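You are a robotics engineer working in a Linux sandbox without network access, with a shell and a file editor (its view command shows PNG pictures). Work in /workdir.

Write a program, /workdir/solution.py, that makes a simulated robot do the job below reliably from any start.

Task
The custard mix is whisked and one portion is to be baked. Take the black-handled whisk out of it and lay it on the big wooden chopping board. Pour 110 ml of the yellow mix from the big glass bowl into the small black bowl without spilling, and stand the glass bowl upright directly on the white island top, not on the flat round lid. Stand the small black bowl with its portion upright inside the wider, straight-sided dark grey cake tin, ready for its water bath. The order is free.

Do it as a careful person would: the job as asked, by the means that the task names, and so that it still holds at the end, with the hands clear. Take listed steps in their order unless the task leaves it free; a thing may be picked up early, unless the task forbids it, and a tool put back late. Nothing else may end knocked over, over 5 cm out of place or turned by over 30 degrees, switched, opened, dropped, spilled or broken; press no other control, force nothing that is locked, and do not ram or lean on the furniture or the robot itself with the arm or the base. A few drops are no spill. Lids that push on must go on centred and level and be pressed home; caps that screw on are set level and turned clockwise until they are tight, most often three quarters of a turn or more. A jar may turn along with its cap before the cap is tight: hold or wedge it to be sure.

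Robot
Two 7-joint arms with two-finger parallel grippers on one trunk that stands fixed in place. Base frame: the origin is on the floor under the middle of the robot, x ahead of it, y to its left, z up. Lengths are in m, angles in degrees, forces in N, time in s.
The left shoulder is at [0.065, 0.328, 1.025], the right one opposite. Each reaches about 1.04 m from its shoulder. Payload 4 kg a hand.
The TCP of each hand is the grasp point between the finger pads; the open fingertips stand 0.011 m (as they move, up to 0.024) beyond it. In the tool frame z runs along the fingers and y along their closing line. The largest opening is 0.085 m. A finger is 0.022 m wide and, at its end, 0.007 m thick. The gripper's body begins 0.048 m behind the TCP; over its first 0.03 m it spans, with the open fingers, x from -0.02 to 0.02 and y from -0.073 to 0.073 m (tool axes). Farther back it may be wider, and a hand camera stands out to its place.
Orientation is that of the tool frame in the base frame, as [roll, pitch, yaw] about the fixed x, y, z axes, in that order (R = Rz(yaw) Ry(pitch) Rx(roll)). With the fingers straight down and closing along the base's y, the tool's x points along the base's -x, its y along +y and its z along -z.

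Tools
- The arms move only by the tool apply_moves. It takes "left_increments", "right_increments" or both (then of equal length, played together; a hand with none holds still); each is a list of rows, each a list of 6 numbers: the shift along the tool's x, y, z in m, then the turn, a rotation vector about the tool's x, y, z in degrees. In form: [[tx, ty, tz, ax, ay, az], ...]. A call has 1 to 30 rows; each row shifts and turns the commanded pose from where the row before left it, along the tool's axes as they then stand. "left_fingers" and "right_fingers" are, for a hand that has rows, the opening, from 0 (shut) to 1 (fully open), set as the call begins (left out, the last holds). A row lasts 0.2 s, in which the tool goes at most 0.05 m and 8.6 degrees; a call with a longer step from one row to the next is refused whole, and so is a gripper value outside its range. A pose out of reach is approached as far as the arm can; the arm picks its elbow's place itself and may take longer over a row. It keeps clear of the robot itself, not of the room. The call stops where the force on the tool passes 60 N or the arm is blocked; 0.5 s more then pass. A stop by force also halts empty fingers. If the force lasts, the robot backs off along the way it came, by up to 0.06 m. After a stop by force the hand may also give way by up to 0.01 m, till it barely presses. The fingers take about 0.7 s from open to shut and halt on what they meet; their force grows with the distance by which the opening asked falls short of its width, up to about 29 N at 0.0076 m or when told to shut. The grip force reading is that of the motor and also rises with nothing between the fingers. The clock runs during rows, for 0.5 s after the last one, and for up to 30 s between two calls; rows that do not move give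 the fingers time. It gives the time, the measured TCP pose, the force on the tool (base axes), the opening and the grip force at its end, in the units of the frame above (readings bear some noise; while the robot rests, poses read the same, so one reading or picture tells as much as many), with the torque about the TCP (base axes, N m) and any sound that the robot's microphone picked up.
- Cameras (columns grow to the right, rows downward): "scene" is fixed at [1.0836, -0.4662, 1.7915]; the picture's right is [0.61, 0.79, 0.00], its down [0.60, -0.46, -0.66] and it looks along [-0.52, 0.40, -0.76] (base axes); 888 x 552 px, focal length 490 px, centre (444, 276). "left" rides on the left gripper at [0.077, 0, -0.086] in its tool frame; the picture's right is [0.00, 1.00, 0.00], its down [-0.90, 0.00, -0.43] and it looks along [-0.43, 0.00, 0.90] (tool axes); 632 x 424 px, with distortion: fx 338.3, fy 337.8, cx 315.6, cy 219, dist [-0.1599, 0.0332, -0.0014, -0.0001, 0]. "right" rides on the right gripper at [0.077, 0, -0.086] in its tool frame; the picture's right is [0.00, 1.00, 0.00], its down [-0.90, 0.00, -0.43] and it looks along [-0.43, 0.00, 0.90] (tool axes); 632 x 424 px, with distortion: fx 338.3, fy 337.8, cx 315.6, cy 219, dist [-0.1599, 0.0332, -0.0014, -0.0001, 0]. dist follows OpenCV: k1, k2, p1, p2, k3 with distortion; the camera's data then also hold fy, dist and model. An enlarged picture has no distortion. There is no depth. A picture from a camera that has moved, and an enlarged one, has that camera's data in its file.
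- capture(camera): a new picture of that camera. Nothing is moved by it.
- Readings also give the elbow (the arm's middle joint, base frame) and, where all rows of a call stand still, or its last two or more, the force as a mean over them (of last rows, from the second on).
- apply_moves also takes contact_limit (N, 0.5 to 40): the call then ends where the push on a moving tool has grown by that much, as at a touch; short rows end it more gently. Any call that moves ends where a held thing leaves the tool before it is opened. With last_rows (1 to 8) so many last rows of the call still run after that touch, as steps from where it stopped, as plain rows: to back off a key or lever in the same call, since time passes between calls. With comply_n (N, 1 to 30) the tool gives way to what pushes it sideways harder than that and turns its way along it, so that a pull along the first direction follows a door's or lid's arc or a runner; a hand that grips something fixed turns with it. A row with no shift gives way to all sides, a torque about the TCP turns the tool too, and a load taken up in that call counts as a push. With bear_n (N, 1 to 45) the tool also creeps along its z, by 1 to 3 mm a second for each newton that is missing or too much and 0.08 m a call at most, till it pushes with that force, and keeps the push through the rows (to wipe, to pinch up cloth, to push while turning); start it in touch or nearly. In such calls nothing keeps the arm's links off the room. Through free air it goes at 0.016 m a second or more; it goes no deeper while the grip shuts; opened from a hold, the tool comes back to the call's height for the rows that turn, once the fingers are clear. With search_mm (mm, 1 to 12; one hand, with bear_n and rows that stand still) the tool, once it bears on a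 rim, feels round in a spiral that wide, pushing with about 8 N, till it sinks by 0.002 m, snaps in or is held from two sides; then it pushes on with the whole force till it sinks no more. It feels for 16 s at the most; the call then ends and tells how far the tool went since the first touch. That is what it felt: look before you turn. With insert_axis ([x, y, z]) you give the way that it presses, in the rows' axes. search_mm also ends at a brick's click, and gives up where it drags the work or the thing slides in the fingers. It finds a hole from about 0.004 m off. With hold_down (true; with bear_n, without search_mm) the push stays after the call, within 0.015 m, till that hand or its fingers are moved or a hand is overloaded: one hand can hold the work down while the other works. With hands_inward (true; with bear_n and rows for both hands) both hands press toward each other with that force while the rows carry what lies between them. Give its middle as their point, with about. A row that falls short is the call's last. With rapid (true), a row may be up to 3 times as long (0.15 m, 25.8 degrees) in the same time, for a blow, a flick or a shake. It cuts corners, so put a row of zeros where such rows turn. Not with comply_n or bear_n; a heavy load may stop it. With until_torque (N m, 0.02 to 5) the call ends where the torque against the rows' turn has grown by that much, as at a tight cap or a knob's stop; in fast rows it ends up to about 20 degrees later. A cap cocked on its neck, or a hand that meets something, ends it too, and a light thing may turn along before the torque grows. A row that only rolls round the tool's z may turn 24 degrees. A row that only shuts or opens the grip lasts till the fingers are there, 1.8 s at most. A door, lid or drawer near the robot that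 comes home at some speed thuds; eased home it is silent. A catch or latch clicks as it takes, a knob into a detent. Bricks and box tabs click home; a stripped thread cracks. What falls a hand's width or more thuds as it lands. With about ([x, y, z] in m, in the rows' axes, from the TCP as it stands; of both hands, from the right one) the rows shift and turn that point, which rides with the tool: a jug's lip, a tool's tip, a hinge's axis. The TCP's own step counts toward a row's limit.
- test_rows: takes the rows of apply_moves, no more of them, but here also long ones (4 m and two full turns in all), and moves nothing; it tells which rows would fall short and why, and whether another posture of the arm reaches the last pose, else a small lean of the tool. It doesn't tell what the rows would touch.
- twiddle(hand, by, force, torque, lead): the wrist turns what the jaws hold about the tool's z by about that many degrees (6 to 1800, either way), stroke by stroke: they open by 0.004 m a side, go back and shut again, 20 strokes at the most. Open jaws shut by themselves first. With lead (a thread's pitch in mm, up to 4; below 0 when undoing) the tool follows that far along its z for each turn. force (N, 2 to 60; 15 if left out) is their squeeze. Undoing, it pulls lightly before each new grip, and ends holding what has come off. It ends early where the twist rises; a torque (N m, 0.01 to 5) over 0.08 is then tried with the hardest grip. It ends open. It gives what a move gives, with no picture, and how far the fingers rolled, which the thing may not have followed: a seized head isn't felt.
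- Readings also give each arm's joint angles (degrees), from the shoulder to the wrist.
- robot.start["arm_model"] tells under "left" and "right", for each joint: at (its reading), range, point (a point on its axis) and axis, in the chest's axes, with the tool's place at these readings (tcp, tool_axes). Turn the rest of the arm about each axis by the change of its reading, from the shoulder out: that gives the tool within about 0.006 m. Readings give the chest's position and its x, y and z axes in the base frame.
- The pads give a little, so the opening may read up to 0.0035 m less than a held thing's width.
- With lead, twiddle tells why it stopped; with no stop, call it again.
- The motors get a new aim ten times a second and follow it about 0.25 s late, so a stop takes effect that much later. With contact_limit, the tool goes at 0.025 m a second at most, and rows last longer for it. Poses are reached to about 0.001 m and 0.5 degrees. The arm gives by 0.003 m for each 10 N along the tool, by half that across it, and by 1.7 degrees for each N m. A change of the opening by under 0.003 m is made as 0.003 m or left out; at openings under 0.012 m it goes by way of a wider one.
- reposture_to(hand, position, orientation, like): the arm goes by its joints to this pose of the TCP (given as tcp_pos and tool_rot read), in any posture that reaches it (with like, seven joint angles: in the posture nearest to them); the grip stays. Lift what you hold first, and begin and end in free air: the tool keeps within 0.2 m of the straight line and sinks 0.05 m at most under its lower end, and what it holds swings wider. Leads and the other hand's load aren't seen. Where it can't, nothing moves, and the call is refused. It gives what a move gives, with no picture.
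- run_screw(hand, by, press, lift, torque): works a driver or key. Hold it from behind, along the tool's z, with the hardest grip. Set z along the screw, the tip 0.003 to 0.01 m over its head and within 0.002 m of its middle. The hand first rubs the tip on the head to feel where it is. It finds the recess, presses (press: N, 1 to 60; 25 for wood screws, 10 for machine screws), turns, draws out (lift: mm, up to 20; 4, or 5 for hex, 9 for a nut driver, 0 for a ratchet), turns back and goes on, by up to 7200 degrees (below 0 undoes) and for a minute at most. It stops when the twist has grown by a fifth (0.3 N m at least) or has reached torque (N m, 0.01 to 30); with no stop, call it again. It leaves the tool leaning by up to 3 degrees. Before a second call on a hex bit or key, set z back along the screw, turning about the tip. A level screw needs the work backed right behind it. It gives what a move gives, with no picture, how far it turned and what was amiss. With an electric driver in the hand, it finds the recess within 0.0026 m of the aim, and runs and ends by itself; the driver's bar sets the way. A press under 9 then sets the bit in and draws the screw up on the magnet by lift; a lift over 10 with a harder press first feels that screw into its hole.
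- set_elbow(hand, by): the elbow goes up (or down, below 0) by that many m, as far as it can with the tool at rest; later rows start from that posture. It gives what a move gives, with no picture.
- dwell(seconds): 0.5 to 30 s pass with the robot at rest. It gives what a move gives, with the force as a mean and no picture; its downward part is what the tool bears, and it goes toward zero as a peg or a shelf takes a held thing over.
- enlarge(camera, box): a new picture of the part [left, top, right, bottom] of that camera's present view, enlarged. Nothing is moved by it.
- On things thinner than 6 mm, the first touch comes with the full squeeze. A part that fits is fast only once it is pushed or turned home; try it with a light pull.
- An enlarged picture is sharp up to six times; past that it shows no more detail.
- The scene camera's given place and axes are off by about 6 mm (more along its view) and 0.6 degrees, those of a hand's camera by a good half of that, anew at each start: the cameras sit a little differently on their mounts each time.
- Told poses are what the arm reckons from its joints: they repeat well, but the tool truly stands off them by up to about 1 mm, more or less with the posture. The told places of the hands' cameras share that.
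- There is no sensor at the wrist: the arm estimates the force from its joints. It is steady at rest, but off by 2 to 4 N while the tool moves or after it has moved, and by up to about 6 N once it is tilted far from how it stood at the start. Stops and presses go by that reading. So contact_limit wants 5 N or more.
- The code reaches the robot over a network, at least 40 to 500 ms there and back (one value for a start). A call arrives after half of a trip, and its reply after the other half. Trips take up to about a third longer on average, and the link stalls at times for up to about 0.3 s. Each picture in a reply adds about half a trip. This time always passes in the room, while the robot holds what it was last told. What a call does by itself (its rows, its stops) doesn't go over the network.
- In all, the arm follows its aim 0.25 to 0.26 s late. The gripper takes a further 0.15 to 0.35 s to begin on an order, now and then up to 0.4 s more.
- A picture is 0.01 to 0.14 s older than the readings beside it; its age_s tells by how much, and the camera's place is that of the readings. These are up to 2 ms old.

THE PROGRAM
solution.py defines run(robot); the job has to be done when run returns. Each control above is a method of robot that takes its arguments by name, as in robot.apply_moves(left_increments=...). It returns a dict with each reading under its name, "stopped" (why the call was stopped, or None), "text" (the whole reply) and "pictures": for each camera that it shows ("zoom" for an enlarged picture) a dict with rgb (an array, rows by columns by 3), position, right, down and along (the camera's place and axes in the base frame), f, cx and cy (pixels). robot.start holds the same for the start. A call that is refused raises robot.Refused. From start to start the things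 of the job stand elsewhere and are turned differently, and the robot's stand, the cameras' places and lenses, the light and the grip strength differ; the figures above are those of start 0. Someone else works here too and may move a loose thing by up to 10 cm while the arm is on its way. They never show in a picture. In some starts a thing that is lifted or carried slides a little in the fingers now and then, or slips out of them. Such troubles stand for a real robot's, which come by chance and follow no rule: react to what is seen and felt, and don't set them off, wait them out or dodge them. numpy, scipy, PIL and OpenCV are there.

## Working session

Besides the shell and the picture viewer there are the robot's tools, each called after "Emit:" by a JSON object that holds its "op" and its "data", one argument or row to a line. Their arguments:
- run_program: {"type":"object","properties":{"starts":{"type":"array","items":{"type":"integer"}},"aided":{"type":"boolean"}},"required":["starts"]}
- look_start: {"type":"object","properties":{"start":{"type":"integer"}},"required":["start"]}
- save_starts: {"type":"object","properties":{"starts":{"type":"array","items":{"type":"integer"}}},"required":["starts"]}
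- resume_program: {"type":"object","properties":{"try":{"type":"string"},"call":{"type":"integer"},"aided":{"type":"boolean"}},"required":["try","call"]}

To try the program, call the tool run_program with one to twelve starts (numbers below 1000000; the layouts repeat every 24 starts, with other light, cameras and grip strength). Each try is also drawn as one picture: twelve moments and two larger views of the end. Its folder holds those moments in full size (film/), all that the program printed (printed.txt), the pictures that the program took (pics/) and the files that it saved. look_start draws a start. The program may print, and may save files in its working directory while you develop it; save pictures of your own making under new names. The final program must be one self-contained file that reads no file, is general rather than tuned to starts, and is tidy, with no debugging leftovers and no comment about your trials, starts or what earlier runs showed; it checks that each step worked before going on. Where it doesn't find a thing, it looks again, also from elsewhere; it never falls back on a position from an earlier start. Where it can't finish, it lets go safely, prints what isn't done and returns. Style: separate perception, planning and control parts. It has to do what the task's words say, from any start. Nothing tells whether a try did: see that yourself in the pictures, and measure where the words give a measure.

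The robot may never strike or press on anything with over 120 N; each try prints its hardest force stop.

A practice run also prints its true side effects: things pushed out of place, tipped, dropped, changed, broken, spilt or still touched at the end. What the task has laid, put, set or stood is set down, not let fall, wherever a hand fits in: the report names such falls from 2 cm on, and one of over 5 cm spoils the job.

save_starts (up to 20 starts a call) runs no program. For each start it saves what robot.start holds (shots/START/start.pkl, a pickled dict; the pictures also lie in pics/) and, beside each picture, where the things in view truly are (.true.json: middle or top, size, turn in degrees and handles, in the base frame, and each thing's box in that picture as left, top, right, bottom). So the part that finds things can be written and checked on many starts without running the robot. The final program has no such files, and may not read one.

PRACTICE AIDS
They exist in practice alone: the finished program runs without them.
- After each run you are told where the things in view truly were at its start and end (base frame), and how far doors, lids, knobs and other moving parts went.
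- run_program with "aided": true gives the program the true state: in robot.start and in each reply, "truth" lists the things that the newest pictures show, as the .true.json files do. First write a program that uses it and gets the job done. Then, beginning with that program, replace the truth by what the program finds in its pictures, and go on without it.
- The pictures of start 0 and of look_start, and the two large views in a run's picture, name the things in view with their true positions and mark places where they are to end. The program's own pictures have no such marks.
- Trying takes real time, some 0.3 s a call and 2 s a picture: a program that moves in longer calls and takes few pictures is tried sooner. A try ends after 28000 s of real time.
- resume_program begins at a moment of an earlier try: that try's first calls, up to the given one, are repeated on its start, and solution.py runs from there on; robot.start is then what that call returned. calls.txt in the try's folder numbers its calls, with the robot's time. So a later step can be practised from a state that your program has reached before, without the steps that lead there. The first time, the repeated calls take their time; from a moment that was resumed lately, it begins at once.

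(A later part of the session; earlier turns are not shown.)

View /workdir/dev/m.png

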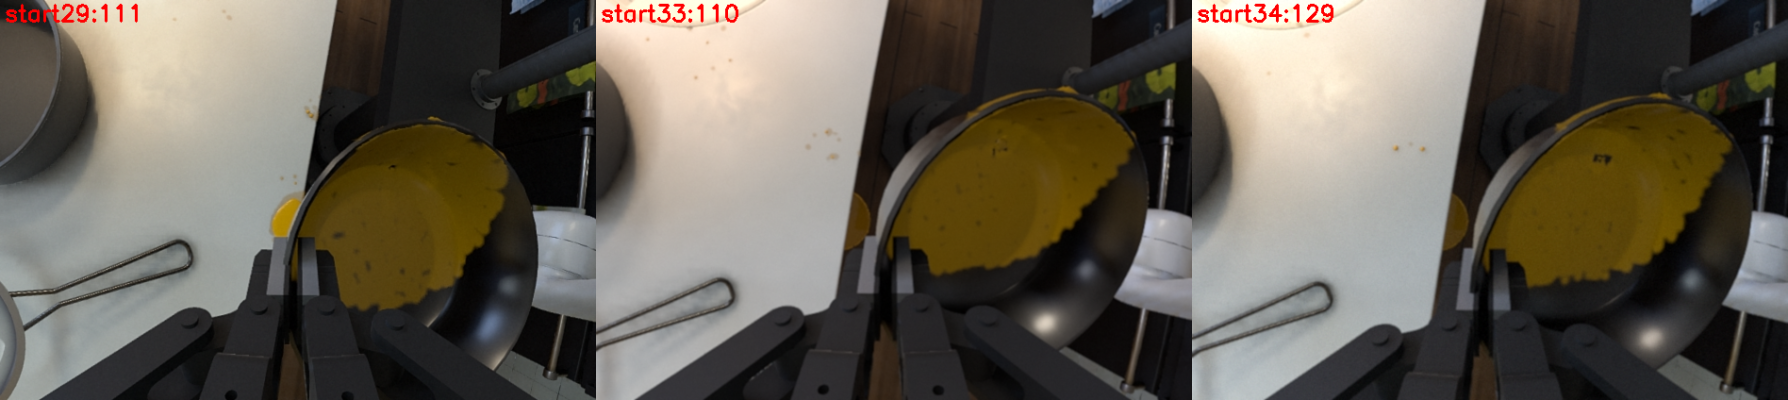

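```bash
cd /workdir; wc -l src/*; cat src/0_head.py; cat src/2_planning.py
```

```text
  140 src/0_head.py
  503 src/1_perception.py
  349 src/2_planning.py
  632 src/3_control.py
 1624 total
"""Portion the custard: whisk onto the board, 110 ml into the black bowl, both bowls put down.

The glass bowl is too heavy for one pinch on its rim, so both hands carry and tip it, while the
cameras that ride on them watch the level rise in the black bowl.
Poses are 4 x 4 matrices in the base frame; lengths are in m, angles in degrees, volumes in ml.
"""
from collections import namedtuple
from contextlib import contextmanager, suppress
from functools import cached_property
from itertools import chain, islice, product
from time import process_time

import cv2
import numpy as np
from scipy.ndimage import gaussian_filter1d
from scipy.optimize import least_squares
from scipy.spatial.transform import Rotation

# ======================================================================================
# The things of the job, and geometry
# ======================================================================================

PORTION = 110.0
TOP = 0.910                   # height of the island top
HEADROOM = 1.41               # joints stay below this over the island, where the lamp hangs
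HANDS = ("left", "right")
UP = np.array([0.0, 0.0, 1.0])

# Round vessels: (radius, height over the foot) along the outside and the inside, from foot to rim.
Vessel = namedtuple("Vessel", "name outside inside")
GLASS = Vessel("glass bowl",
               np.array([(0.045, 0.0), (0.065, 0.013), (0.078, 0.025), (0.088, 0.035), (0.098, 0.05),
                         (0.106, 0.07), (0.111, 0.086), (0.1168, 0.091)]),
               np.array([(0.035, 0.004), (0.05, 0.008), (0.062, 0.015), (0.075, 0.025), (0.084, 0.035),
                         (0.094, 0.05), (0.102, 0.07), (0.107, 0.085), (0.112, 0.093)]))
BLACK = Vessel("black bowl",
               np.array([(0.041, 0.0), (0.054, 0.028), (0.0634, 0.070)]),
               np.array([(0.040, 0.022), (0.049, 0.026), (0.0530, 0.030), (0.0624, 0.070)]))
TIN = Vessel("cake tin",
             np.array([(0.101, 0.0), (0.1045, 0.074)]),
             np.array([(0.095, 0.004), (0.098, 0.074)]))
LID_RADIUS, LID_FLOOR = 0.134, 0.003
BOARD_SIZE, BOARD_TOP = (0.304, 0.404), TOP + 0.05
HANDLE_LENGTH, HANDLE_WIDTH = 0.112, 0.033
WHISK_MIDDLE = 0.088          # from the middle of the handle to the middle of the whisk


class Trouble(Exception):
    """A step could not be done."""


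def rim_of(vessel):
    """Radius and height of a vessel's rim."""
    return vessel.outside[-1]


def unit(vector):
    vector = np.asarray(vector, float)
    return vector / np.linalg.norm(vector, axis=-1, keepdims=True)


def radial(azimuth):
    """Level unit vectors at the given azimuths."""
    angle = np.radians(azimuth)
    return np.stack([np.cos(angle), np.sin(angle), np.zeros_like(angle)], -1)


def azimuth_of(vector):
    return float(np.degrees(np.arctan2(vector[1], vector[0])))


def level_distance(a, b):
    return np.linalg.norm(np.asarray(a)[..., :2] - np.asarray(b)[..., :2], axis=-1)


def turn(vector):
    return Rotation.from_rotvec(np.asarray(vector, float), degrees=True).as_matrix()


def turn_vector(matrix):
    return Rotation.from_matrix(matrix).as_rotvec(degrees=True)


def tipped(heading, tilt):
    """Axes that face along the heading and are tipped forward by the tilt."""
    return turn([0, 0, heading]) @ turn([0, tilt, 0])


def axes_from(z_axis, x_axis):
    z_axis = unit(z_axis)
    x_axis = unit(x_axis - z_axis * (x_axis @ z_axis))
    return np.column_stack([x_axis, np.cross(z_axis, x_axis), z_axis])


def pose_of(position, axes=None):
    pose = np.eye(4)
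    pose[:3, 3] = position
    if axes is not None:
        pose[:3, :3] = axes
    return pose


def shifted(pose, shift):
    return pose_of(pose[:3, 3] + shift, pose[:3, :3])


def carried(pose, points):
    """Points given in a pose's frame, in the base frame."""
    return np.asarray(points) @ pose[:3, :3].T + pose[:3, 3]


def pose_gap(a, b):
    """Distance and angle between two poses."""
    return np.linalg.norm(a[:3, 3] - b[:3, 3]), np.linalg.norm(turn_vector(a[:3, :3].T @ b[:3, :3]))


def blend(a, b, share):
    step = turn_vector(a[:3, :3].T @ b[:3, :3])
    return pose_of(a[:3, 3] + share * (b[:3, 3] - a[:3, 3]), a[:3, :3] @ turn(share * step))


def rim_frame(vessel, foot, heading=0.0):
    """Pose of the middle of the rim of a vessel that stands upright on the given foot point."""
    return pose_of(foot + rim_of(vessel)[1] * UP, tipped(heading, 0.0))


def tilt_of(pose):
    return float(np.degrees(np.arccos(np.clip(pose[2, 2], -1.0, 1.0))))


def volume_below(vessel, level, tilt=0.0):
    """What a tipped vessel holds under a level, given as a height over the middle of its rim."""
    heights = np.linspace(vessel.inside[0, 1], vessel.inside[-1, 1], 400)
    radii = np.interp(heights, vessel.inside[:, 1], vessel.inside[:, 0])
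    angle = np.radians(max(tilt, 0.2))
    shore = ((heights - rim_of(vessel)[1]) * np.cos(angle) - level) / np.sin(angle)
    share = np.clip(shore / radii, -1.0, 1.0)
    areas = radii ** 2 * (np.arccos(share) - share * np.sqrt(1.0 - share ** 2))
    return float(areas.sum() * (heights[1] - heights[0]) * 1e6)


# ======================================================================================
# Planning: from places to poses of the hands, and from levels to tilts
# ======================================================================================

TRAVEL = TOP + 0.24           # empty fingers pass over everything at this height
CARRY = TOP + 0.10            # the foot of a carried bowl passes over the others at this height
WHISK_CARRY = TOP + 0.185     # and so does the whisk
CAMERA = np.array([0.077, 0.0, -0.086])
SIGHT = unit([-0.24, 0.0, 0.97])              # a line of sight well clear of the fingers, in tool axes
LIP_SHORT, BELLY_GAP = 0.021, 0.010           # lip short of the black bowl's middle, belly over its rim
LEAST_MARGIN = 6.0                            # to a joint's limit

# A pinch on a rim: where, the slope of the wall there, the openings before and after, and the least width it reads.
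Pinch = namedtuple("Pinch", "radius depth slope opening release thinnest")
PINCHES = {GLASS.name: Pinch(0.1066, 0.014, 19.0, 0.45, 0.45, 0.003),
           BLACK.name: Pinch(0.0615, 0.002, 13.0, 0.38, 0.25, 0.0008)}


class Arm:
    """Kinematic model of one arm."""

    def __init__(self, start, hand):
        model = start["arm_model"][hand]
        chest = pose_of(start["chest position"], np.transpose(start["chest axes"]))
        self.rest, self.limits = np.radians(model["at"]), np.radians(model["range"])
        self.limits[3, 0] = np.radians(15.0)
        self.points = carried(chest, model["point"])
        self.axes = unit(model["axis"]) @ chest[:3, :3].T
        self.tool = chest @ pose_of(model["tcp"], axes_from(model["tool_axes"][2], np.array(model["tool_axes"][0])))
        self.shoulder = self.points[1]

    def forward(self, joints):
        """Pose of the tool, and a point and the direction of each joint's axis."""
        turns = Rotation.from_rotvec(self.axes * (joints - self.rest)[:, None]).as_matrix()
        moved, points, axes = np.eye(4), [], []
        for point, axis, rotation in zip(self.points, self.axes, turns):
            points.append(carried(moved, point))
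            axes.append(moved[:3, :3] @ axis)
            moved = moved @ pose_of(point - rotation @ point, rotation)
        return moved @ self.tool, np.array(points), np.array(axes)

    def solve(self, pose, joints=None):
        """Joint angles that come nearest to a pose, away from their limits."""
        if joints is None:
            joints = np.radians([self.bearing(pose[:3, 3]) * self.axes[0, 2], 20, 0, 90, 0, 50, -40])
        middle, half = self.limits.mean(1), np.ptp(self.limits, axis=1) / 2
        for count in range(50):
            tool, points, axes = self.forward(joints)
            miss = np.append(pose[:3, 3] - tool[:3, 3], 0.3 * np.radians(turn_vector(pose[:3, :3] @ tool[:3, :3].T)))
            jacobian = np.vstack([np.cross(axes, tool[:3, 3] - points).T, 0.3 * axes.T])
            inverse = jacobian.T @ np.linalg.inv(jacobian @ jacobian.T + 1e-4 * np.eye(6))
            inward = -0.25 * ((joints - middle) / half) ** 9 * (count < 40)
            step = inverse @ miss + inward - inverse @ (jacobian @ inward)
            joints = np.clip(joints + step * min(1.0, 0.3 / (np.abs(step).max() + 1e-9)), *self.limits.T)
            if np.abs(step).max() < 0.003:
                break
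        return joints

    def reaches(self, poses):
        """Whether the arm takes these poses one after the other, at ease and under the lamp."""
        joints = None
        for pose in poses:
            joints = self.solve(pose, joints)
            tool, points, _ = self.forward(joints)
            distance, angle = pose_gap(tool, pose)
            margin = np.degrees(np.abs(self.limits - joints[:, None]).min())
            too_high = np.any((points[:, 0] > 0.47) & (points[:, 2] > HEADROOM))
            if distance > 0.002 or angle > 1.0 or margin < LEAST_MARGIN or too_high:
                return False
        return True

    def bearing(self, point):
        return azimuth_of(point - self.shoulder)


def straight(start, goal, stride=0.04, spin=7.0):
    """Poses along a straight line, one for each row."""
    distance, angle = pose_gap(start, goal)
    count = int(max(distance / stride, angle / spin)) + 1
    return [blend(start, goal, (k + 1) / count) for k in range(count)]


def eased(start, goal, stride=0.011, spin=1.7):
    """Like straight, but starting and ending gently."""
    distance, angle = pose_gap(start, goal)
    count = min(30, int(max(distance / stride, angle / spin)) + 2)
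    return [blend(start, goal, (1 - np.cos(np.pi * (k + 1) / count)) / 2) for k in range(count)]


def overhead(start, goal):
    """A path that rises, crosses above everything on the island and comes down to the goal."""
    if level_distance(start[:3, 3], goal[:3, 3]) < 0.02 and pose_gap(start, goal)[1] < 10:
        return straight(start, goal)
    stops = [start, *(shifted(pose, max(0.0, TRAVEL - pose[2, 3]) * UP) for pose in (start, goal)), goal]
    return [pose for a, b in zip(stops, stops[1:]) if not np.allclose(a, b) for pose in straight(a, b)]


def leaning(heading, lean):
    """Tool axes with the fingers down and leaning forward, and the camera in front."""
    return tipped(heading, -lean) @ np.diag([1.0, -1.0, -1.0])


def station(arm):
    """Where a hand waits, out of the way of the other."""
    side = np.sign(arm.shoulder[1])
    return pose_of([0.38, 0.06 + 0.32 * side, TRAVEL + 0.04], leaning(0.0, 25.0))


def viewpoint(arm, target):
    """A pose from which the hand's camera looks down at a point; None if the arm has none."""
    for lean in (30.0, 15.0, 45.0, 0.0, 60.0):
        axes = leaning(0.5 * arm.bearing(target), lean)
        sight, mount = axes @ SIGHT, axes @ CAMERA
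        distance = max(0.24, (TRAVEL + mount[2] - target[2]) / -sight[2])
        pose = pose_of(target - distance * sight - mount, axes)
        if arm.reaches([pose]):
            return pose
    return None


def survey_points(arm):
    """Points to look at, one after the other, to see all of an arm's side of the island."""
    side = np.sign(arm.shoulder[1])
    return [np.array([x, side * y, TOP + 0.05]) for x, y in
            ((0.5, 0.3), (0.68, 0.34), (0.66, 0.1), (0.5, 0.05), (0.85, 0.15), (0.55, 0.5))]


# ---- the whisk -----------------------------------------------------------------------

def over_board(board, points):
    return np.all(np.abs(carried(np.linalg.inv(board), points)[..., :2]) < np.array(BOARD_SIZE) / 2)


def lies_on(board, handle, axis):
    return over_board(board, handle + np.outer([-0.035, 0.2], axis)) and abs(handle[2] - BOARD_TOP - 0.015) < 0.025


def whisk_grip(arm, handle, axis, board, glass):
    """Pose of the fingers astride the handle, a little toward the wires; None if out of reach."""
    point = handle + 0.02 * axis + 0.004 * UP
    beneath = BOARD_TOP if over_board(board, point) else TOP
    if level_distance(point, glass) < BEAD + 0.025 and point[2] > BOARD_TOP + 0.04:
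        beneath = rim_frame(GLASS, glass)[2, 3]
    point[2] = max(point[2], beneath + 0.026)
    facing = axis if axis @ radial(0.5 * arm.bearing(point)) > 0 else -axis
    rising = np.degrees(np.arcsin(max(facing[2], 0.0)))
    for lean in rising + np.array([0.0, 10.0, -10.0, 20.0, 30.0]):
        pose = pose_of(point, leaning(azimuth_of(facing), lean))
        if arm.reaches([shifted(pose, 0.06 * UP), pose]):
            return pose
    return None


def whisk_lift(grip, axis, glass):
    """Path that raises the whisk and brings it just past level, since it droops in the fingers.

    Out of the custard it first goes toward the middle of the bowl, and rests there to drain.
    """
    slope = np.degrees(np.arcsin(-axis[2]))
    place, ahead = np.append(grip[:2, 3], WHISK_CARRY), radial(azimuth_of(axis))
    in_custard = slope > 10.0 and level_distance(place + 0.15 * ahead, glass) < BEAD
    if in_custard:
        place = place + np.clip((glass - place) @ ahead - 0.095, 0.0, 0.045) * ahead
    raised = pose_of(place, turn(np.cross(ahead, UP) * (slope + 4.0)) @ grip[:3, :3])
    halfway = pose_of(place, blend(grip, raised, 0.45)[:3, :3])
    return straight(grip, halfway, 0.01, 4.0) + [halfway] * 12 * int(in_custard) + straight(halfway, raised, 0.01, 4.0)


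def whisk_lay(arm, axes, axis, board):
    """Pose of the hand that lays the whisk slantwise across the middle of the board; or None."""
    for slant in (55.0, 40.0, 75.0):
        headings = azimuth_of(board[:3, 0]) + np.array([-slant, slant, 180.0 - slant, slant - 180.0])
        swings = (headings - azimuth_of(axis) + 180.0) % 360.0 - 180.0
        for swing in sorted(swings, key=lambda angle: abs(azimuth_of(turn(angle * UP) @ axes[:, 0]) + 20.0)):
            point = board[:3, 3] - (WHISK_MIDDLE - 0.02) * radial(azimuth_of(axis) + swing)
            pose = pose_of(point + 0.026 * UP, turn(swing * UP) @ axes)
            if arm.reaches([shifted(pose, (WHISK_CARRY - pose[2, 3]) * UP), pose]):
                return pose
    return None


# ---- the bowls -----------------------------------------------------------------------

def rim_grip(vessel, azimuth, lean):
    """Pose of a hand that pinches the wall at an azimuth, leaning along the rim; in the rim's frame."""
    pinch = PINCHES[vessel.name]
    out, slope, lean = radial(azimuth), np.radians(pinch.slope), np.radians(lean)
    down = -UP * np.cos(slope) - out * np.sin(slope)
    ahead = np.cross(out, UP) * np.sign(azimuth)
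    return pose_of(pinch.radius * out - pinch.depth * UP,
                   axes_from(down * np.cos(lean) + ahead * np.sin(lean), ahead))


def off_the_rim(vessel, rim, grip, distance=0.05):
    """The hand's pose drawn back along the wall until its fingertips are over the rim."""
    slope = np.radians(PINCHES[vessel.name].slope)
    back = UP * np.cos(slope) + unit(grip[:3, 3] * [1, 1, 0]) * np.sin(slope)
    return rim @ shifted(grip, distance * back)


# The bowl hangs balanced between these two pinches.
GLASS_GRIPS = {"left": rim_grip(GLASS, 87.0, 45.0), "right": rim_grip(GLASS, -87.0, 45.0)}


def can_hold_glass(arms, rims):
    """Whether both hands can hold the glass bowl in these poses, clear of the robot itself."""
    columns = [np.zeros(3), *(arm.shoulder for arm in arms.values())]
    return (min(level_distance(rim[:3, 3], column) for rim in rims for column in columns) > 0.21
            and all(arms[hand].reaches([rim @ GLASS_GRIPS[hand] for rim in rims]) for hand in HANDS))


def glass_heading(arms, foot):
    """Which way the hands face when they take up or put down the glass bowl there; or None."""
    for heading in (0.0, 15.0, -15.0, 30.0, -30.0):
        if can_hold_glass(arms, [rim_frame(GLASS, foot + rise * UP, heading) for rise in (CARRY - TOP, 0.0)]):
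            return heading
    return None


def pouring_pose(bowl, heading, tilt):
    """Pose of the glass bowl's rim when its lip is over the black bowl that has this foot point."""
    axes = tipped(heading, tilt)
    front = np.insert(GLASS.outside - [0.0, rim_of(GLASS)[1]], 1, 0.0, axis=1) @ axes.T
    middle = bowl - LIP_SHORT * radial(heading) - front[-1]
    middle[2] = bowl[2] + rim_of(BLACK)[1] + BELLY_GAP - front[:, 2].min()
    return pose_of(middle, axes)


def pouring_heading(arms, bowl, steepest):
    """Which way to pour into the black bowl, tipping up to the given tilt; or None."""
    for heading in (0.0, 15.0, 30.0, -15.0, 45.0, -30.0, 60.0):
        if can_hold_glass(arms, [pouring_pose(bowl, heading, tilt) for tilt in (15.0, 28.0, steepest)]):
            return heading
    return None


def black_bowl_heading(arms, grips, foot, neighbours=()):
    """Which way the hands face when they take up or put down the black bowl there; or None."""
    facing = np.mean([0.5 * arms[hand].bearing(foot) for hand in grips])
    for heading in facing + np.array([0.0, 12.0, -12.0, 25.0, -25.0, 50.0, -50.0]):
        high, low = (rim_frame(BLACK, np.append(foot[:2], height), heading) for height in (CARRY, foot[2]))
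        free = all(level_distance((low @ grip)[:3, 3], place) > rim_of(vessel)[0] + 0.04
                   for grip in grips.values() for vessel, place in neighbours)
        if free and all(arms[hand].reaches([high @ grip, low @ grip]) for hand, grip in grips.items()):
            return heading
    return None


def black_bowl_ways(arms, start, goal, neighbours):
    """Grips that can move the black bowl between two foot points, with the heading at the start.

    Two hands are steadier, so they come first. The far hand reaches farther the more it leans.
    """
    near, far = sorted(HANDS, key=lambda hand: level_distance(arms[hand].shoulder, (start + goal) / 2))
    side = np.sign(arms[near].shoulder[1])
    pairs = [{near: rim_grip(BLACK, 72.0 * side, 20.0), far: rim_grip(BLACK, -72.0 * side, lean)}
             for lean in (35.0, 45.0, 51.0, 57.0)]
    singles = [{hand: rim_grip(BLACK, 90.0 * outward, lean)} for hand, outer in ((near, side), (far, -side))
               for lean, outward in ((25.0, outer), (25.0, -outer), (12.0, outer), (32.0, outer), (0.0, outer))]

    def ways(choices):
        for grips in choices:
            heading = black_bowl_heading(arms, grips, start, neighbours)
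            if heading is not None and black_bowl_heading(arms, grips, goal) is not None:
                yield grips, heading

    return chain(islice(ways(pairs), 1), ways(singles))


def free_spots(places, room, board, keep_off, near):
    """Places on the island top with room to spare, the best first; keep_off lists (point, distance)."""
    off_board = np.abs(carried(np.linalg.inv(board), places)[..., :2]) - np.array(BOARD_SIZE) / 2
    room = np.minimum(room, np.linalg.norm(np.maximum(off_board, 0.0), axis=-1) - 0.115)
    for point, distance in keep_off:
        room = np.minimum(room, level_distance(places, point) - distance)
    merit = np.where(room > 0.0, np.minimum(room, 0.03) + 0.05 * (1.0 - level_distance(places, near)), 0.0)
    for _ in range(40):
        place, best = best_of(places, merit)
        if best <= 0.0:
            return
        merit[level_distance(places, place) < 0.025] = 0.0
        yield place


# ---- the pour ------------------------------------------------------------------------

TILTS = np.arange(5.0, 66.0)
CAPACITIES = np.array([volume_below(GLASS, -GLASS.inside[-1, 0] * np.sin(np.radians(tilt)), tilt)
                       for tilt in TILTS])


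def brimming_tilt(volume):
    """The tilt at which so much custard stands level with the lip of the glass bowl."""
    return float(np.interp(-volume, -CAPACITIES, TILTS))


class Flow:
    """How custard runs over the lip. Many guesses at the fill and the runniness are weighed by the levels seen."""

    STEP, HEAD = 0.1, 50.0        # s; ml over the lip at which a guess's rate holds
    DELAY, LAG = 0.5, 1.1         # s until the custard lands, and s in which it spreads to the far wall
    CLING = 65.0                  # ml that stand over the lip without running
    BRISK, LAST = 32.0, 8.0       # ml that may be about to run: at most, and as the portion is reached

    def __init__(self, fill, poured, time, tilt):
        errors, rates = np.meshgrid(np.arange(-170.0, 150.0, 1.5), [20.0, 30.0, 45.0])
        self.fills, self.rates = fill - self.CLING + errors.ravel(), rates.ravel()
        self.doubt = 4.0 * np.log1p((errors.ravel() / 75.0) ** 2) + (np.log(self.rates / 30.0) / 0.4) ** 2
        self.before = poured
        self.tilts, self.levels = [(time, tilt)], []

    def tipped(self, begin, end, tilt):
        self.tilts += [(begin, self.tilts[-1][1]), (end, tilt)]

    def saw(self, time, volume):
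        """Note a level; none to be seen means that the floor is still bare, unless it was covered before."""
        if volume is not None or max([self.before, *(level or 0.0 for _, level in self.levels)]) < 30.0:
            self.levels.append((time, volume))

    def guesses(self, time):
        """For each guess: what it has in the black bowl or on the way by then, and how badly it fits."""
        times = np.arange(self.tilts[0][0], time + self.STEP, self.STEP)
        rooms = np.interp(np.interp(times, *np.transpose(self.tilts)), TILTS, CAPACITIES)
        gone, shown = np.zeros(len(self.fills)), [np.zeros(len(self.fills))]
        for room in rooms:
            gone += self.STEP * self.rates * (np.maximum(self.fills - gone - room, 0.0) / self.HEAD) ** 1.5
            shown.append(shown[-1] + (gone - shown[-1]) * self.STEP / self.LAG)
        cost = self.doubt.copy()
        for moment, volume in self.levels:
            expected = self.before + shown[np.searchsorted(times, moment - self.DELAY)]
            if volume is None:
                miss = np.maximum(expected - 24.0, 0.0) / 4.0
            else:
                miss = (volume + 0.25 * max(0.0, 60.0 - volume) - expected) / (3.0 + 0.15 * max(0.0, 60.0 - volume))
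            cost += np.exp((moment - time) / 10.0) * 4.0 * (np.sqrt(1.0 + miss ** 2 / 2.0) - 1.0)
        return self.before + gone, cost - cost.min()

    def poured(self, time):
        """What will be in the black bowl if the flow is cut at that time."""
        poured, cost = self.guesses(time)
        return float(np.average(poured, weights=np.exp(-cost / 2.0)))

    def wanted_tilt(self, time):
        """A tilt for that time that pours neither too fast nor too much, even by the fullest likely guess."""
        poured, cost = self.guesses(time)
        fullest = np.argmax(np.where(cost < 2.0, self.fills, 0.0))
        aim = min(poured[fullest] + self.BRISK, PORTION + self.LAST)
        return brimming_tilt(self.fills[fullest] + self.before - aim)
```

```bash
cd /workdir; sed -n 1,330p src/3_control.py
```

```text
# ======================================================================================
# Control: moving the robot and checking each step
# ======================================================================================

FELL_SHORT = "a pose was out of reach"
AROUND = [(0.0, 0.0), (-0.06, 0.0), (-0.12, 0.0), (0.06, 0.0), (-0.18, 0.0), (-0.03, -0.2), (-0.03, 0.2), (0.12, 0.0)]


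class Body:
    """The robot's hands and cameras, with the pose last asked of each hand."""

    def __init__(self, robot):
        self.robot, self.state = robot, robot.start
        self.computed, self.pictures, self.trips = process_time(), 0, [0.2]
        self.arms = {hand: Arm(robot.start, hand) for hand in HANDS}
        self.aim = {hand: self.tool(hand) for hand in HANDS}
        self.first_tools, self.mount_errors = dict(self.aim), {hand: np.zeros(3) for hand in HANDS}
        self.first_views = {camera: self.view_of(camera, picture)
                            for camera, picture in robot.start["pictures"].items()}

    @property
    def trip(self):
        """How long a call takes there and back."""
        return float(np.median(self.trips))

    @property
    def time(self):
        """The robot's time now, reckoned on from its last reading."""
        return self.state["time_s"] + process_time() - self.computed + self.trip * (0.5 + 1.5 * self.pictures)

    def note(self, state, lasted=None):
        """Keep a call's readings; one that lasted a known time also tells how long the network takes."""
        if lasted is not None:
            lost = state["time_s"] - self.state["time_s"] - lasted - (process_time() - self.computed)
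            self.trips.append(max(0.04, lost / (1.0 + 1.5 * self.pictures)))
        self.state, self.computed, self.pictures = state, process_time(), 0

    def tool(self, hand):
        axes = Rotation.from_euler("xyz", self.state[f"{hand}_tool_rot"], degrees=True).as_matrix()
        return pose_of(self.state[f"{hand}_tcp_pos"], axes)

    def width(self, hand):
        return self.state[f"{hand}_grip_width"]

    def view_of(self, camera, picture, covers=()):
        if camera not in HANDS:
            return View(picture, covers)
        tool = self.tool(camera)
        return View(picture, [*finger_corners(tool, self.width(camera)), *covers],
                    tool[:3, :3] @ self.mount_errors[camera])

    def calibrate(self, hand, seen, true):
        """Correct the place of a hand's camera by where it sees a point whose true place is known."""
        self.mount_errors[hand] = self.mount_errors[hand] + self.tool(hand)[:3, :3].T @ (true - seen)

    def view(self, camera, covers=(), box=None):
        """A new picture, or an enlarged part of one."""
        reply = self.robot.capture(camera=camera) if box is None else self.robot.enlarge(camera=camera, box=box)
        self.pictures += 1
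        return self.view_of(camera, reply["pictures"][camera if box is None else "zoom"], covers)

    def box_around(self, hand, points):
        """The part of a hand camera's picture in which these points now lie."""
        view = self.first_views[hand]
        pixels = view.project(carried(self.first_tools[hand] @ np.linalg.inv(self.tool(hand)), points))
        low = np.clip(pixels.min(0), 0, view.size - 60)
        high = np.clip(pixels.max(0), low + 60, view.size)
        return [int(value) for value in (*low, *high)]

    def play(self, paths, opening=None, **options):
        """Run the hands through lists of poses, a row for each; returns why they stopped short, or None."""
        count = max(len(path) for path in paths.values())
        for first in range(0, count, 30):
            call = dict(options)
            for hand, path in paths.items():
                poses = [self.aim[hand], *(path[min(k, len(path) - 1)] for k in range(first, min(count, first + 30)))]
                steps = [np.linalg.inv(a) @ b for a, b in zip(poses, poses[1:])]
                call[f"{hand}_increments"] = [[*step[:3, 3].tolist(), *turn_vector(step[:3, :3]).tolist()]
                                              for step in steps]
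                if opening is not None:
                    call[f"{hand}_fingers"] = opening
                self.aim[hand] = poses[-1]
            self.note(self.robot.apply_moves(**call), None if options else 0.2 * (len(poses) - 1) + 0.5)
            gaps = np.array([pose_gap(self.aim[hand], self.tool(hand)) for hand in paths])
            reason = self.state["stopped"] or (FELL_SHORT if np.any(gaps > [0.012, 6.0]) else None)
            if reason:
                self.aim.update({hand: self.tool(hand) for hand in paths})
                return reason
        return None

    def move(self, goals, stride=0.04, **options):
        """Move the hands straight to their goals; returns why they stopped short, or None."""
        return self.play({hand: straight(self.aim[hand], goal, stride) for hand, goal in goals.items()}, **options)

    def travel(self, goals, opening=None):
        """Bring empty hands to their goals over everything on the island; tells whether they arrived."""
        self.aim.update({hand: self.tool(hand) for hand in goals})
        return not self.play({hand: overhead(self.aim[hand], goal) for hand, goal in goals.items()}, opening)

    def set_fingers(self, hands, opening):
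        self.play({hand: [self.aim[hand]] * 5 for hand in hands}, opening)

    def wait(self, seconds):
        self.note(self.robot.dwell(seconds=seconds))

    def stand_by(self, hands=HANDS):
        """Bring empty hands to their stations, in the posture that all plans start from."""
        for hand in hands:
            goal, here = station(self.arms[hand]), self.tool(hand)
            posture = np.degrees(self.arms[hand].solve(goal))
            distance, angle = pose_gap(here, goal)
            if distance > 0.01:
                self.travel({hand: goal if angle < 100.0 else pose_of(goal[:3, 3], here[:3, :3])})
            if np.abs(posture - self.state[f"{hand}_joint angles"]).max() > 20.0:
                angles = Rotation.from_matrix(goal[:3, :3]).as_euler("xyz", degrees=True)
                with suppress(self.robot.Refused):
                    self.note(self.robot.reposture_to(hand=hand, position=goal[:3, 3].tolist(),
                                                      orientation=angles.tolist(), like=posture.tolist()))
                self.aim[hand] = self.tool(hand)

    def look(self, hand, target):
        """A view down at a point from an empty hand; None if the hand can't get there."""
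        pose = viewpoint(self.arms[hand], target)
        return self.view(hand) if pose is not None and self.travel({hand: pose}, 0.0) else None


class Hold:
    """A bowl that one hand or both pinch by its rim."""

    def __init__(self, body, vessel, hands, rim):
        self.body, self.vessel, self.hands = body, vessel, list(hands)
        self.origin, self.stands, self.grips = rim, True, {}
        self.assume(rim)

    def assume(self, rim):
        """Take this for the present pose of the rim."""
        self.grips = {hand: np.linalg.inv(rim) @ self.body.aim[hand] for hand in self.hands}

    @property
    def rim(self):
        hand = self.hands[0]
        return self.body.aim[hand] @ np.linalg.inv(self.grips[hand])

    @property
    def pinching(self):
        """The hands that still have the wall between their fingers."""
        return [hand for hand in self.hands if self.body.width(hand) > PINCHES[self.vessel.name].thinnest]

    def view(self, camera, box=None):
        """A view past the held bowl."""
        return self.body.view(camera, [hull_of(self.vessel, self.rim)], box)

    def play(self, rims, **options):
        return self.body.play({hand: [rim @ grip for rim in rims] for hand, grip in self.grips.items()}, **options)

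    def follow(self, rims, **options):
        """Move the bowl through poses of its rim; returns why it stopped short, or None."""
        self.stands = False
        reason = self.play(rims, **options) if self.pinching == self.hands else None
        if self.pinching != self.hands:
            raise Trouble(f"the {self.vessel.name} slipped from the fingers")
        return reason

    def carry(self, goal, stride=0.011):
        reason = self.follow(eased(self.rim, goal, stride))
        if reason == FELL_SHORT:
            reason = self.follow(eased(self.rim, goal, stride))
        if reason:
            raise Trouble(f"the {self.vessel.name} could not be carried on: {reason}")

    def hover(self, place, heading, stride=0.011):
        """Carry the bowl upright to high above a place."""
        self.carry(rim_frame(self.vessel, np.append(place[:2], CARRY), heading), stride)

    def lift(self):
        """Raise the bowl from where it is to the height at which it is carried."""
        self.hover(self.rim[:3, 3], azimuth_of(self.rim[:3, 0]), 0.006)

    def sink(self, foot):
        """Lower the bowl until something bears it; returns how high that is over the foot point's height."""
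        def height():
            return self.rim[2, 3] - rim_of(self.vessel)[1] - foot[2]

        for _ in range(2):
            near = shifted(self.rim, -max(0.0, height() - 0.012) * UP)
            path = straight(self.rim, near, 0.005) + straight(near, shifted(near, -0.032 * UP), 0.002)
            self.play(path, contact_limit=3.0 + 3.0 * len(self.hands))
            if height() < 0.012:
                break
        self.stands = True
        return height()

    def lower(self, foot, heading):
        """Lower the hovering bowl until it stands; tells whether that was at the height of the foot point."""
        self.carry(rim_frame(self.vessel, foot + (0.08 if self.vessel is BLACK else 0.04) * UP, heading))
        return self.sink(foot) < 0.012

    def release(self):
        """Open the fingers and draw them back, though not before the bowl stands on something."""
        if self.pinching and not self.stands:
            self.sink(TOP * UP)
        rim = self.rim
        self.body.set_fingers(self.hands, PINCHES[self.vessel.name].release)
        self.body.move({hand: off_the_rim(self.vessel, rim, grip) for hand, grip in self.grips.items()}, 0.01)


class GlassHold(Hold):
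    """The glass bowl between both hands, whose cameras tell how it sags or slides in the fingers."""

    def __init__(self, body, rim):
        super().__init__(body, GLASS, HANDS, rim)
        self.views, self.fill = {}, None

    @property
    def sunk(self):
        """How far the bowl has slid down in the fingers of either hand."""
        return max(grip[2, 3] - GLASS_GRIPS[hand][2, 3] for hand, grip in self.grips.items())

    def inspect(self):
        """Look how the bowl lies in the hands, and how much custard is in it; in doubt it is taken for fuller."""
        self.views = {hand: self.body.view(hand) for hand in HANDS}
        seen = find_held_glass(self.views, self.rim)
        if seen is not None:
            self.assume(seen)
            fill = custard_in_glass(self.views, seen)
            if fill is not None:
                self.fill = max(fill, (self.fill or 0.0) - 60.0)


class Pour:
    """Tips the held glass bowl over the black bowl until the portion is in it."""

    def __init__(self, hold, bowl, poured):
        self.body, self.hold = hold.body, hold
        self.bowl, self.poured = bowl, poured
        self.heading, self.tilt, self.looks = 0.0, 0.0, 0

    def pose(self, tilt):
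        return pouring_pose(self.bowl, self.heading, tilt)

    def line_up(self):
        """Bring the lip over the black bowl, tipped to a little short of pouring."""
        hold = self.hold
        if hold.fill is None:
            raise Trouble("the custard in the glass bowl can't be made out")
        self.heading = pouring_heading(self.body.arms, self.bowl, brimming_tilt(hold.fill - PORTION - 100.0))
        if self.heading is None:
            raise Trouble("the black bowl stands out of reach for pouring")
        for short, rise in ((10.0, 0.01), (4.0, 0.0)):
            hold.carry(shifted(self.pose(brimming_tilt(hold.fill) - short), rise * UP))
            hold.inspect()
            seen = black_bowl_under_lip(hold.views, self.bowl)
            if seen is None:
                raise Trouble("the black bowl is not under the lip")
            self.bowl = seen
        self.tilt = brimming_tilt(hold.fill) - 1.0
        hold.carry(self.pose(self.tilt))

    def sight(self, flow):
        """Read the level, through each hand's camera in turn; None if the black bowl is not where it was."""
        for _ in HANDS:
            self.looks += 1
            hand = HANDS[self.looks % 2]
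            view = self.hold.view(hand, self.body.box_around(hand, hull_of(BLACK, rim_frame(BLACK, self.bowl), 0.02)))
            taken = self.body.time - self.body.trip - view.age
            sighting = custard_in_black_bowl(view, self.bowl)
            if sighting and level_distance(sighting.foot, self.bowl) < 0.018:
                flow.saw(taken, sighting.volume)
                return sighting
        return None

    def tip(self, flow, tilt, rows):
        path = [self.pose(angle) for angle in np.linspace(self.tilt, tilt, rows + 1)[1:]]
        reason = self.hold.follow(path)
        self.tilt = tilt
        reached = self.body.state["time_s"] - 0.25
        flow.tipped(reached - 0.2 * rows, reached, tilt)
        return reason

    def stream(self, flow):
        """Pour until the portion is about to be reached; tells whether all went as planned."""
        deadline = self.body.time + 60.0
        while self.body.time < deadline:
            if self.sight(flow) is None:
                return False
            if flow.poured(self.body.time + self.body.trip + 0.6) > PORTION - 1.0:
                return True
            tilt = min(flow.wanted_tilt(self.body.time + self.body.trip + 1.2), self.tilt + 2.0, 60.0)
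            if not -0.3 < tilt - self.tilt < 0.12 and self.tip(flow, tilt, 2 if tilt - self.tilt < 1.0 else 4):
                return False
        return False

    def settle(self, flow):
        """Cut the flow, let the lip drain and the custard come to rest, and measure it."""
        self.tip(flow, self.tilt - 5.0, 3)
        self.body.wait(2.5)
        volumes = [sighting.volume for sighting in (self.sight(flow) for _ in HANDS) if sighting and sighting.volume]
        expected = flow.poured(self.body.time)
        self.poured = float(np.median([*volumes, expected])) if len(volumes) == 2 else max([*volumes, expected])

    def run(self):
        """Pour, and top up if need be."""
        self.line_up()
        flow = Flow(self.hold.fill, self.poured, self.body.time, self.tilt)
        for _ in range(3):
            steady = self.stream(flow)
            self.settle(flow)
            if self.poured > PORTION - 6.0:
                return
            if not steady:
                raise Trouble("the pour was broken off")


class Job:
    """The steps of the job, and where the things were last seen."""

    def __init__(self, robot):
        self.body = Body(robot)
        self.finders = {GLASS.name: find_glass,
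                        BLACK.name: lambda view, *where: find_dark_vessel(view, BLACK, *where),
                        TIN.name: lambda view, *where: find_dark_vessel(view, TIN, *where)}
        views = self.body.first_views
        self.places = {}
        for name, find in self.finders.items():
            cameras = ("left", "right", "scene") if name == BLACK.name else ("scene", "left", "right")
            self.places[name] = next((foot for foot in (find(views[camera]) for camera in cameras)
                                      if foot is not None), None)
        self.board = find_board(views["scene"])
        self.lid, self.poured = None, 0.0
```

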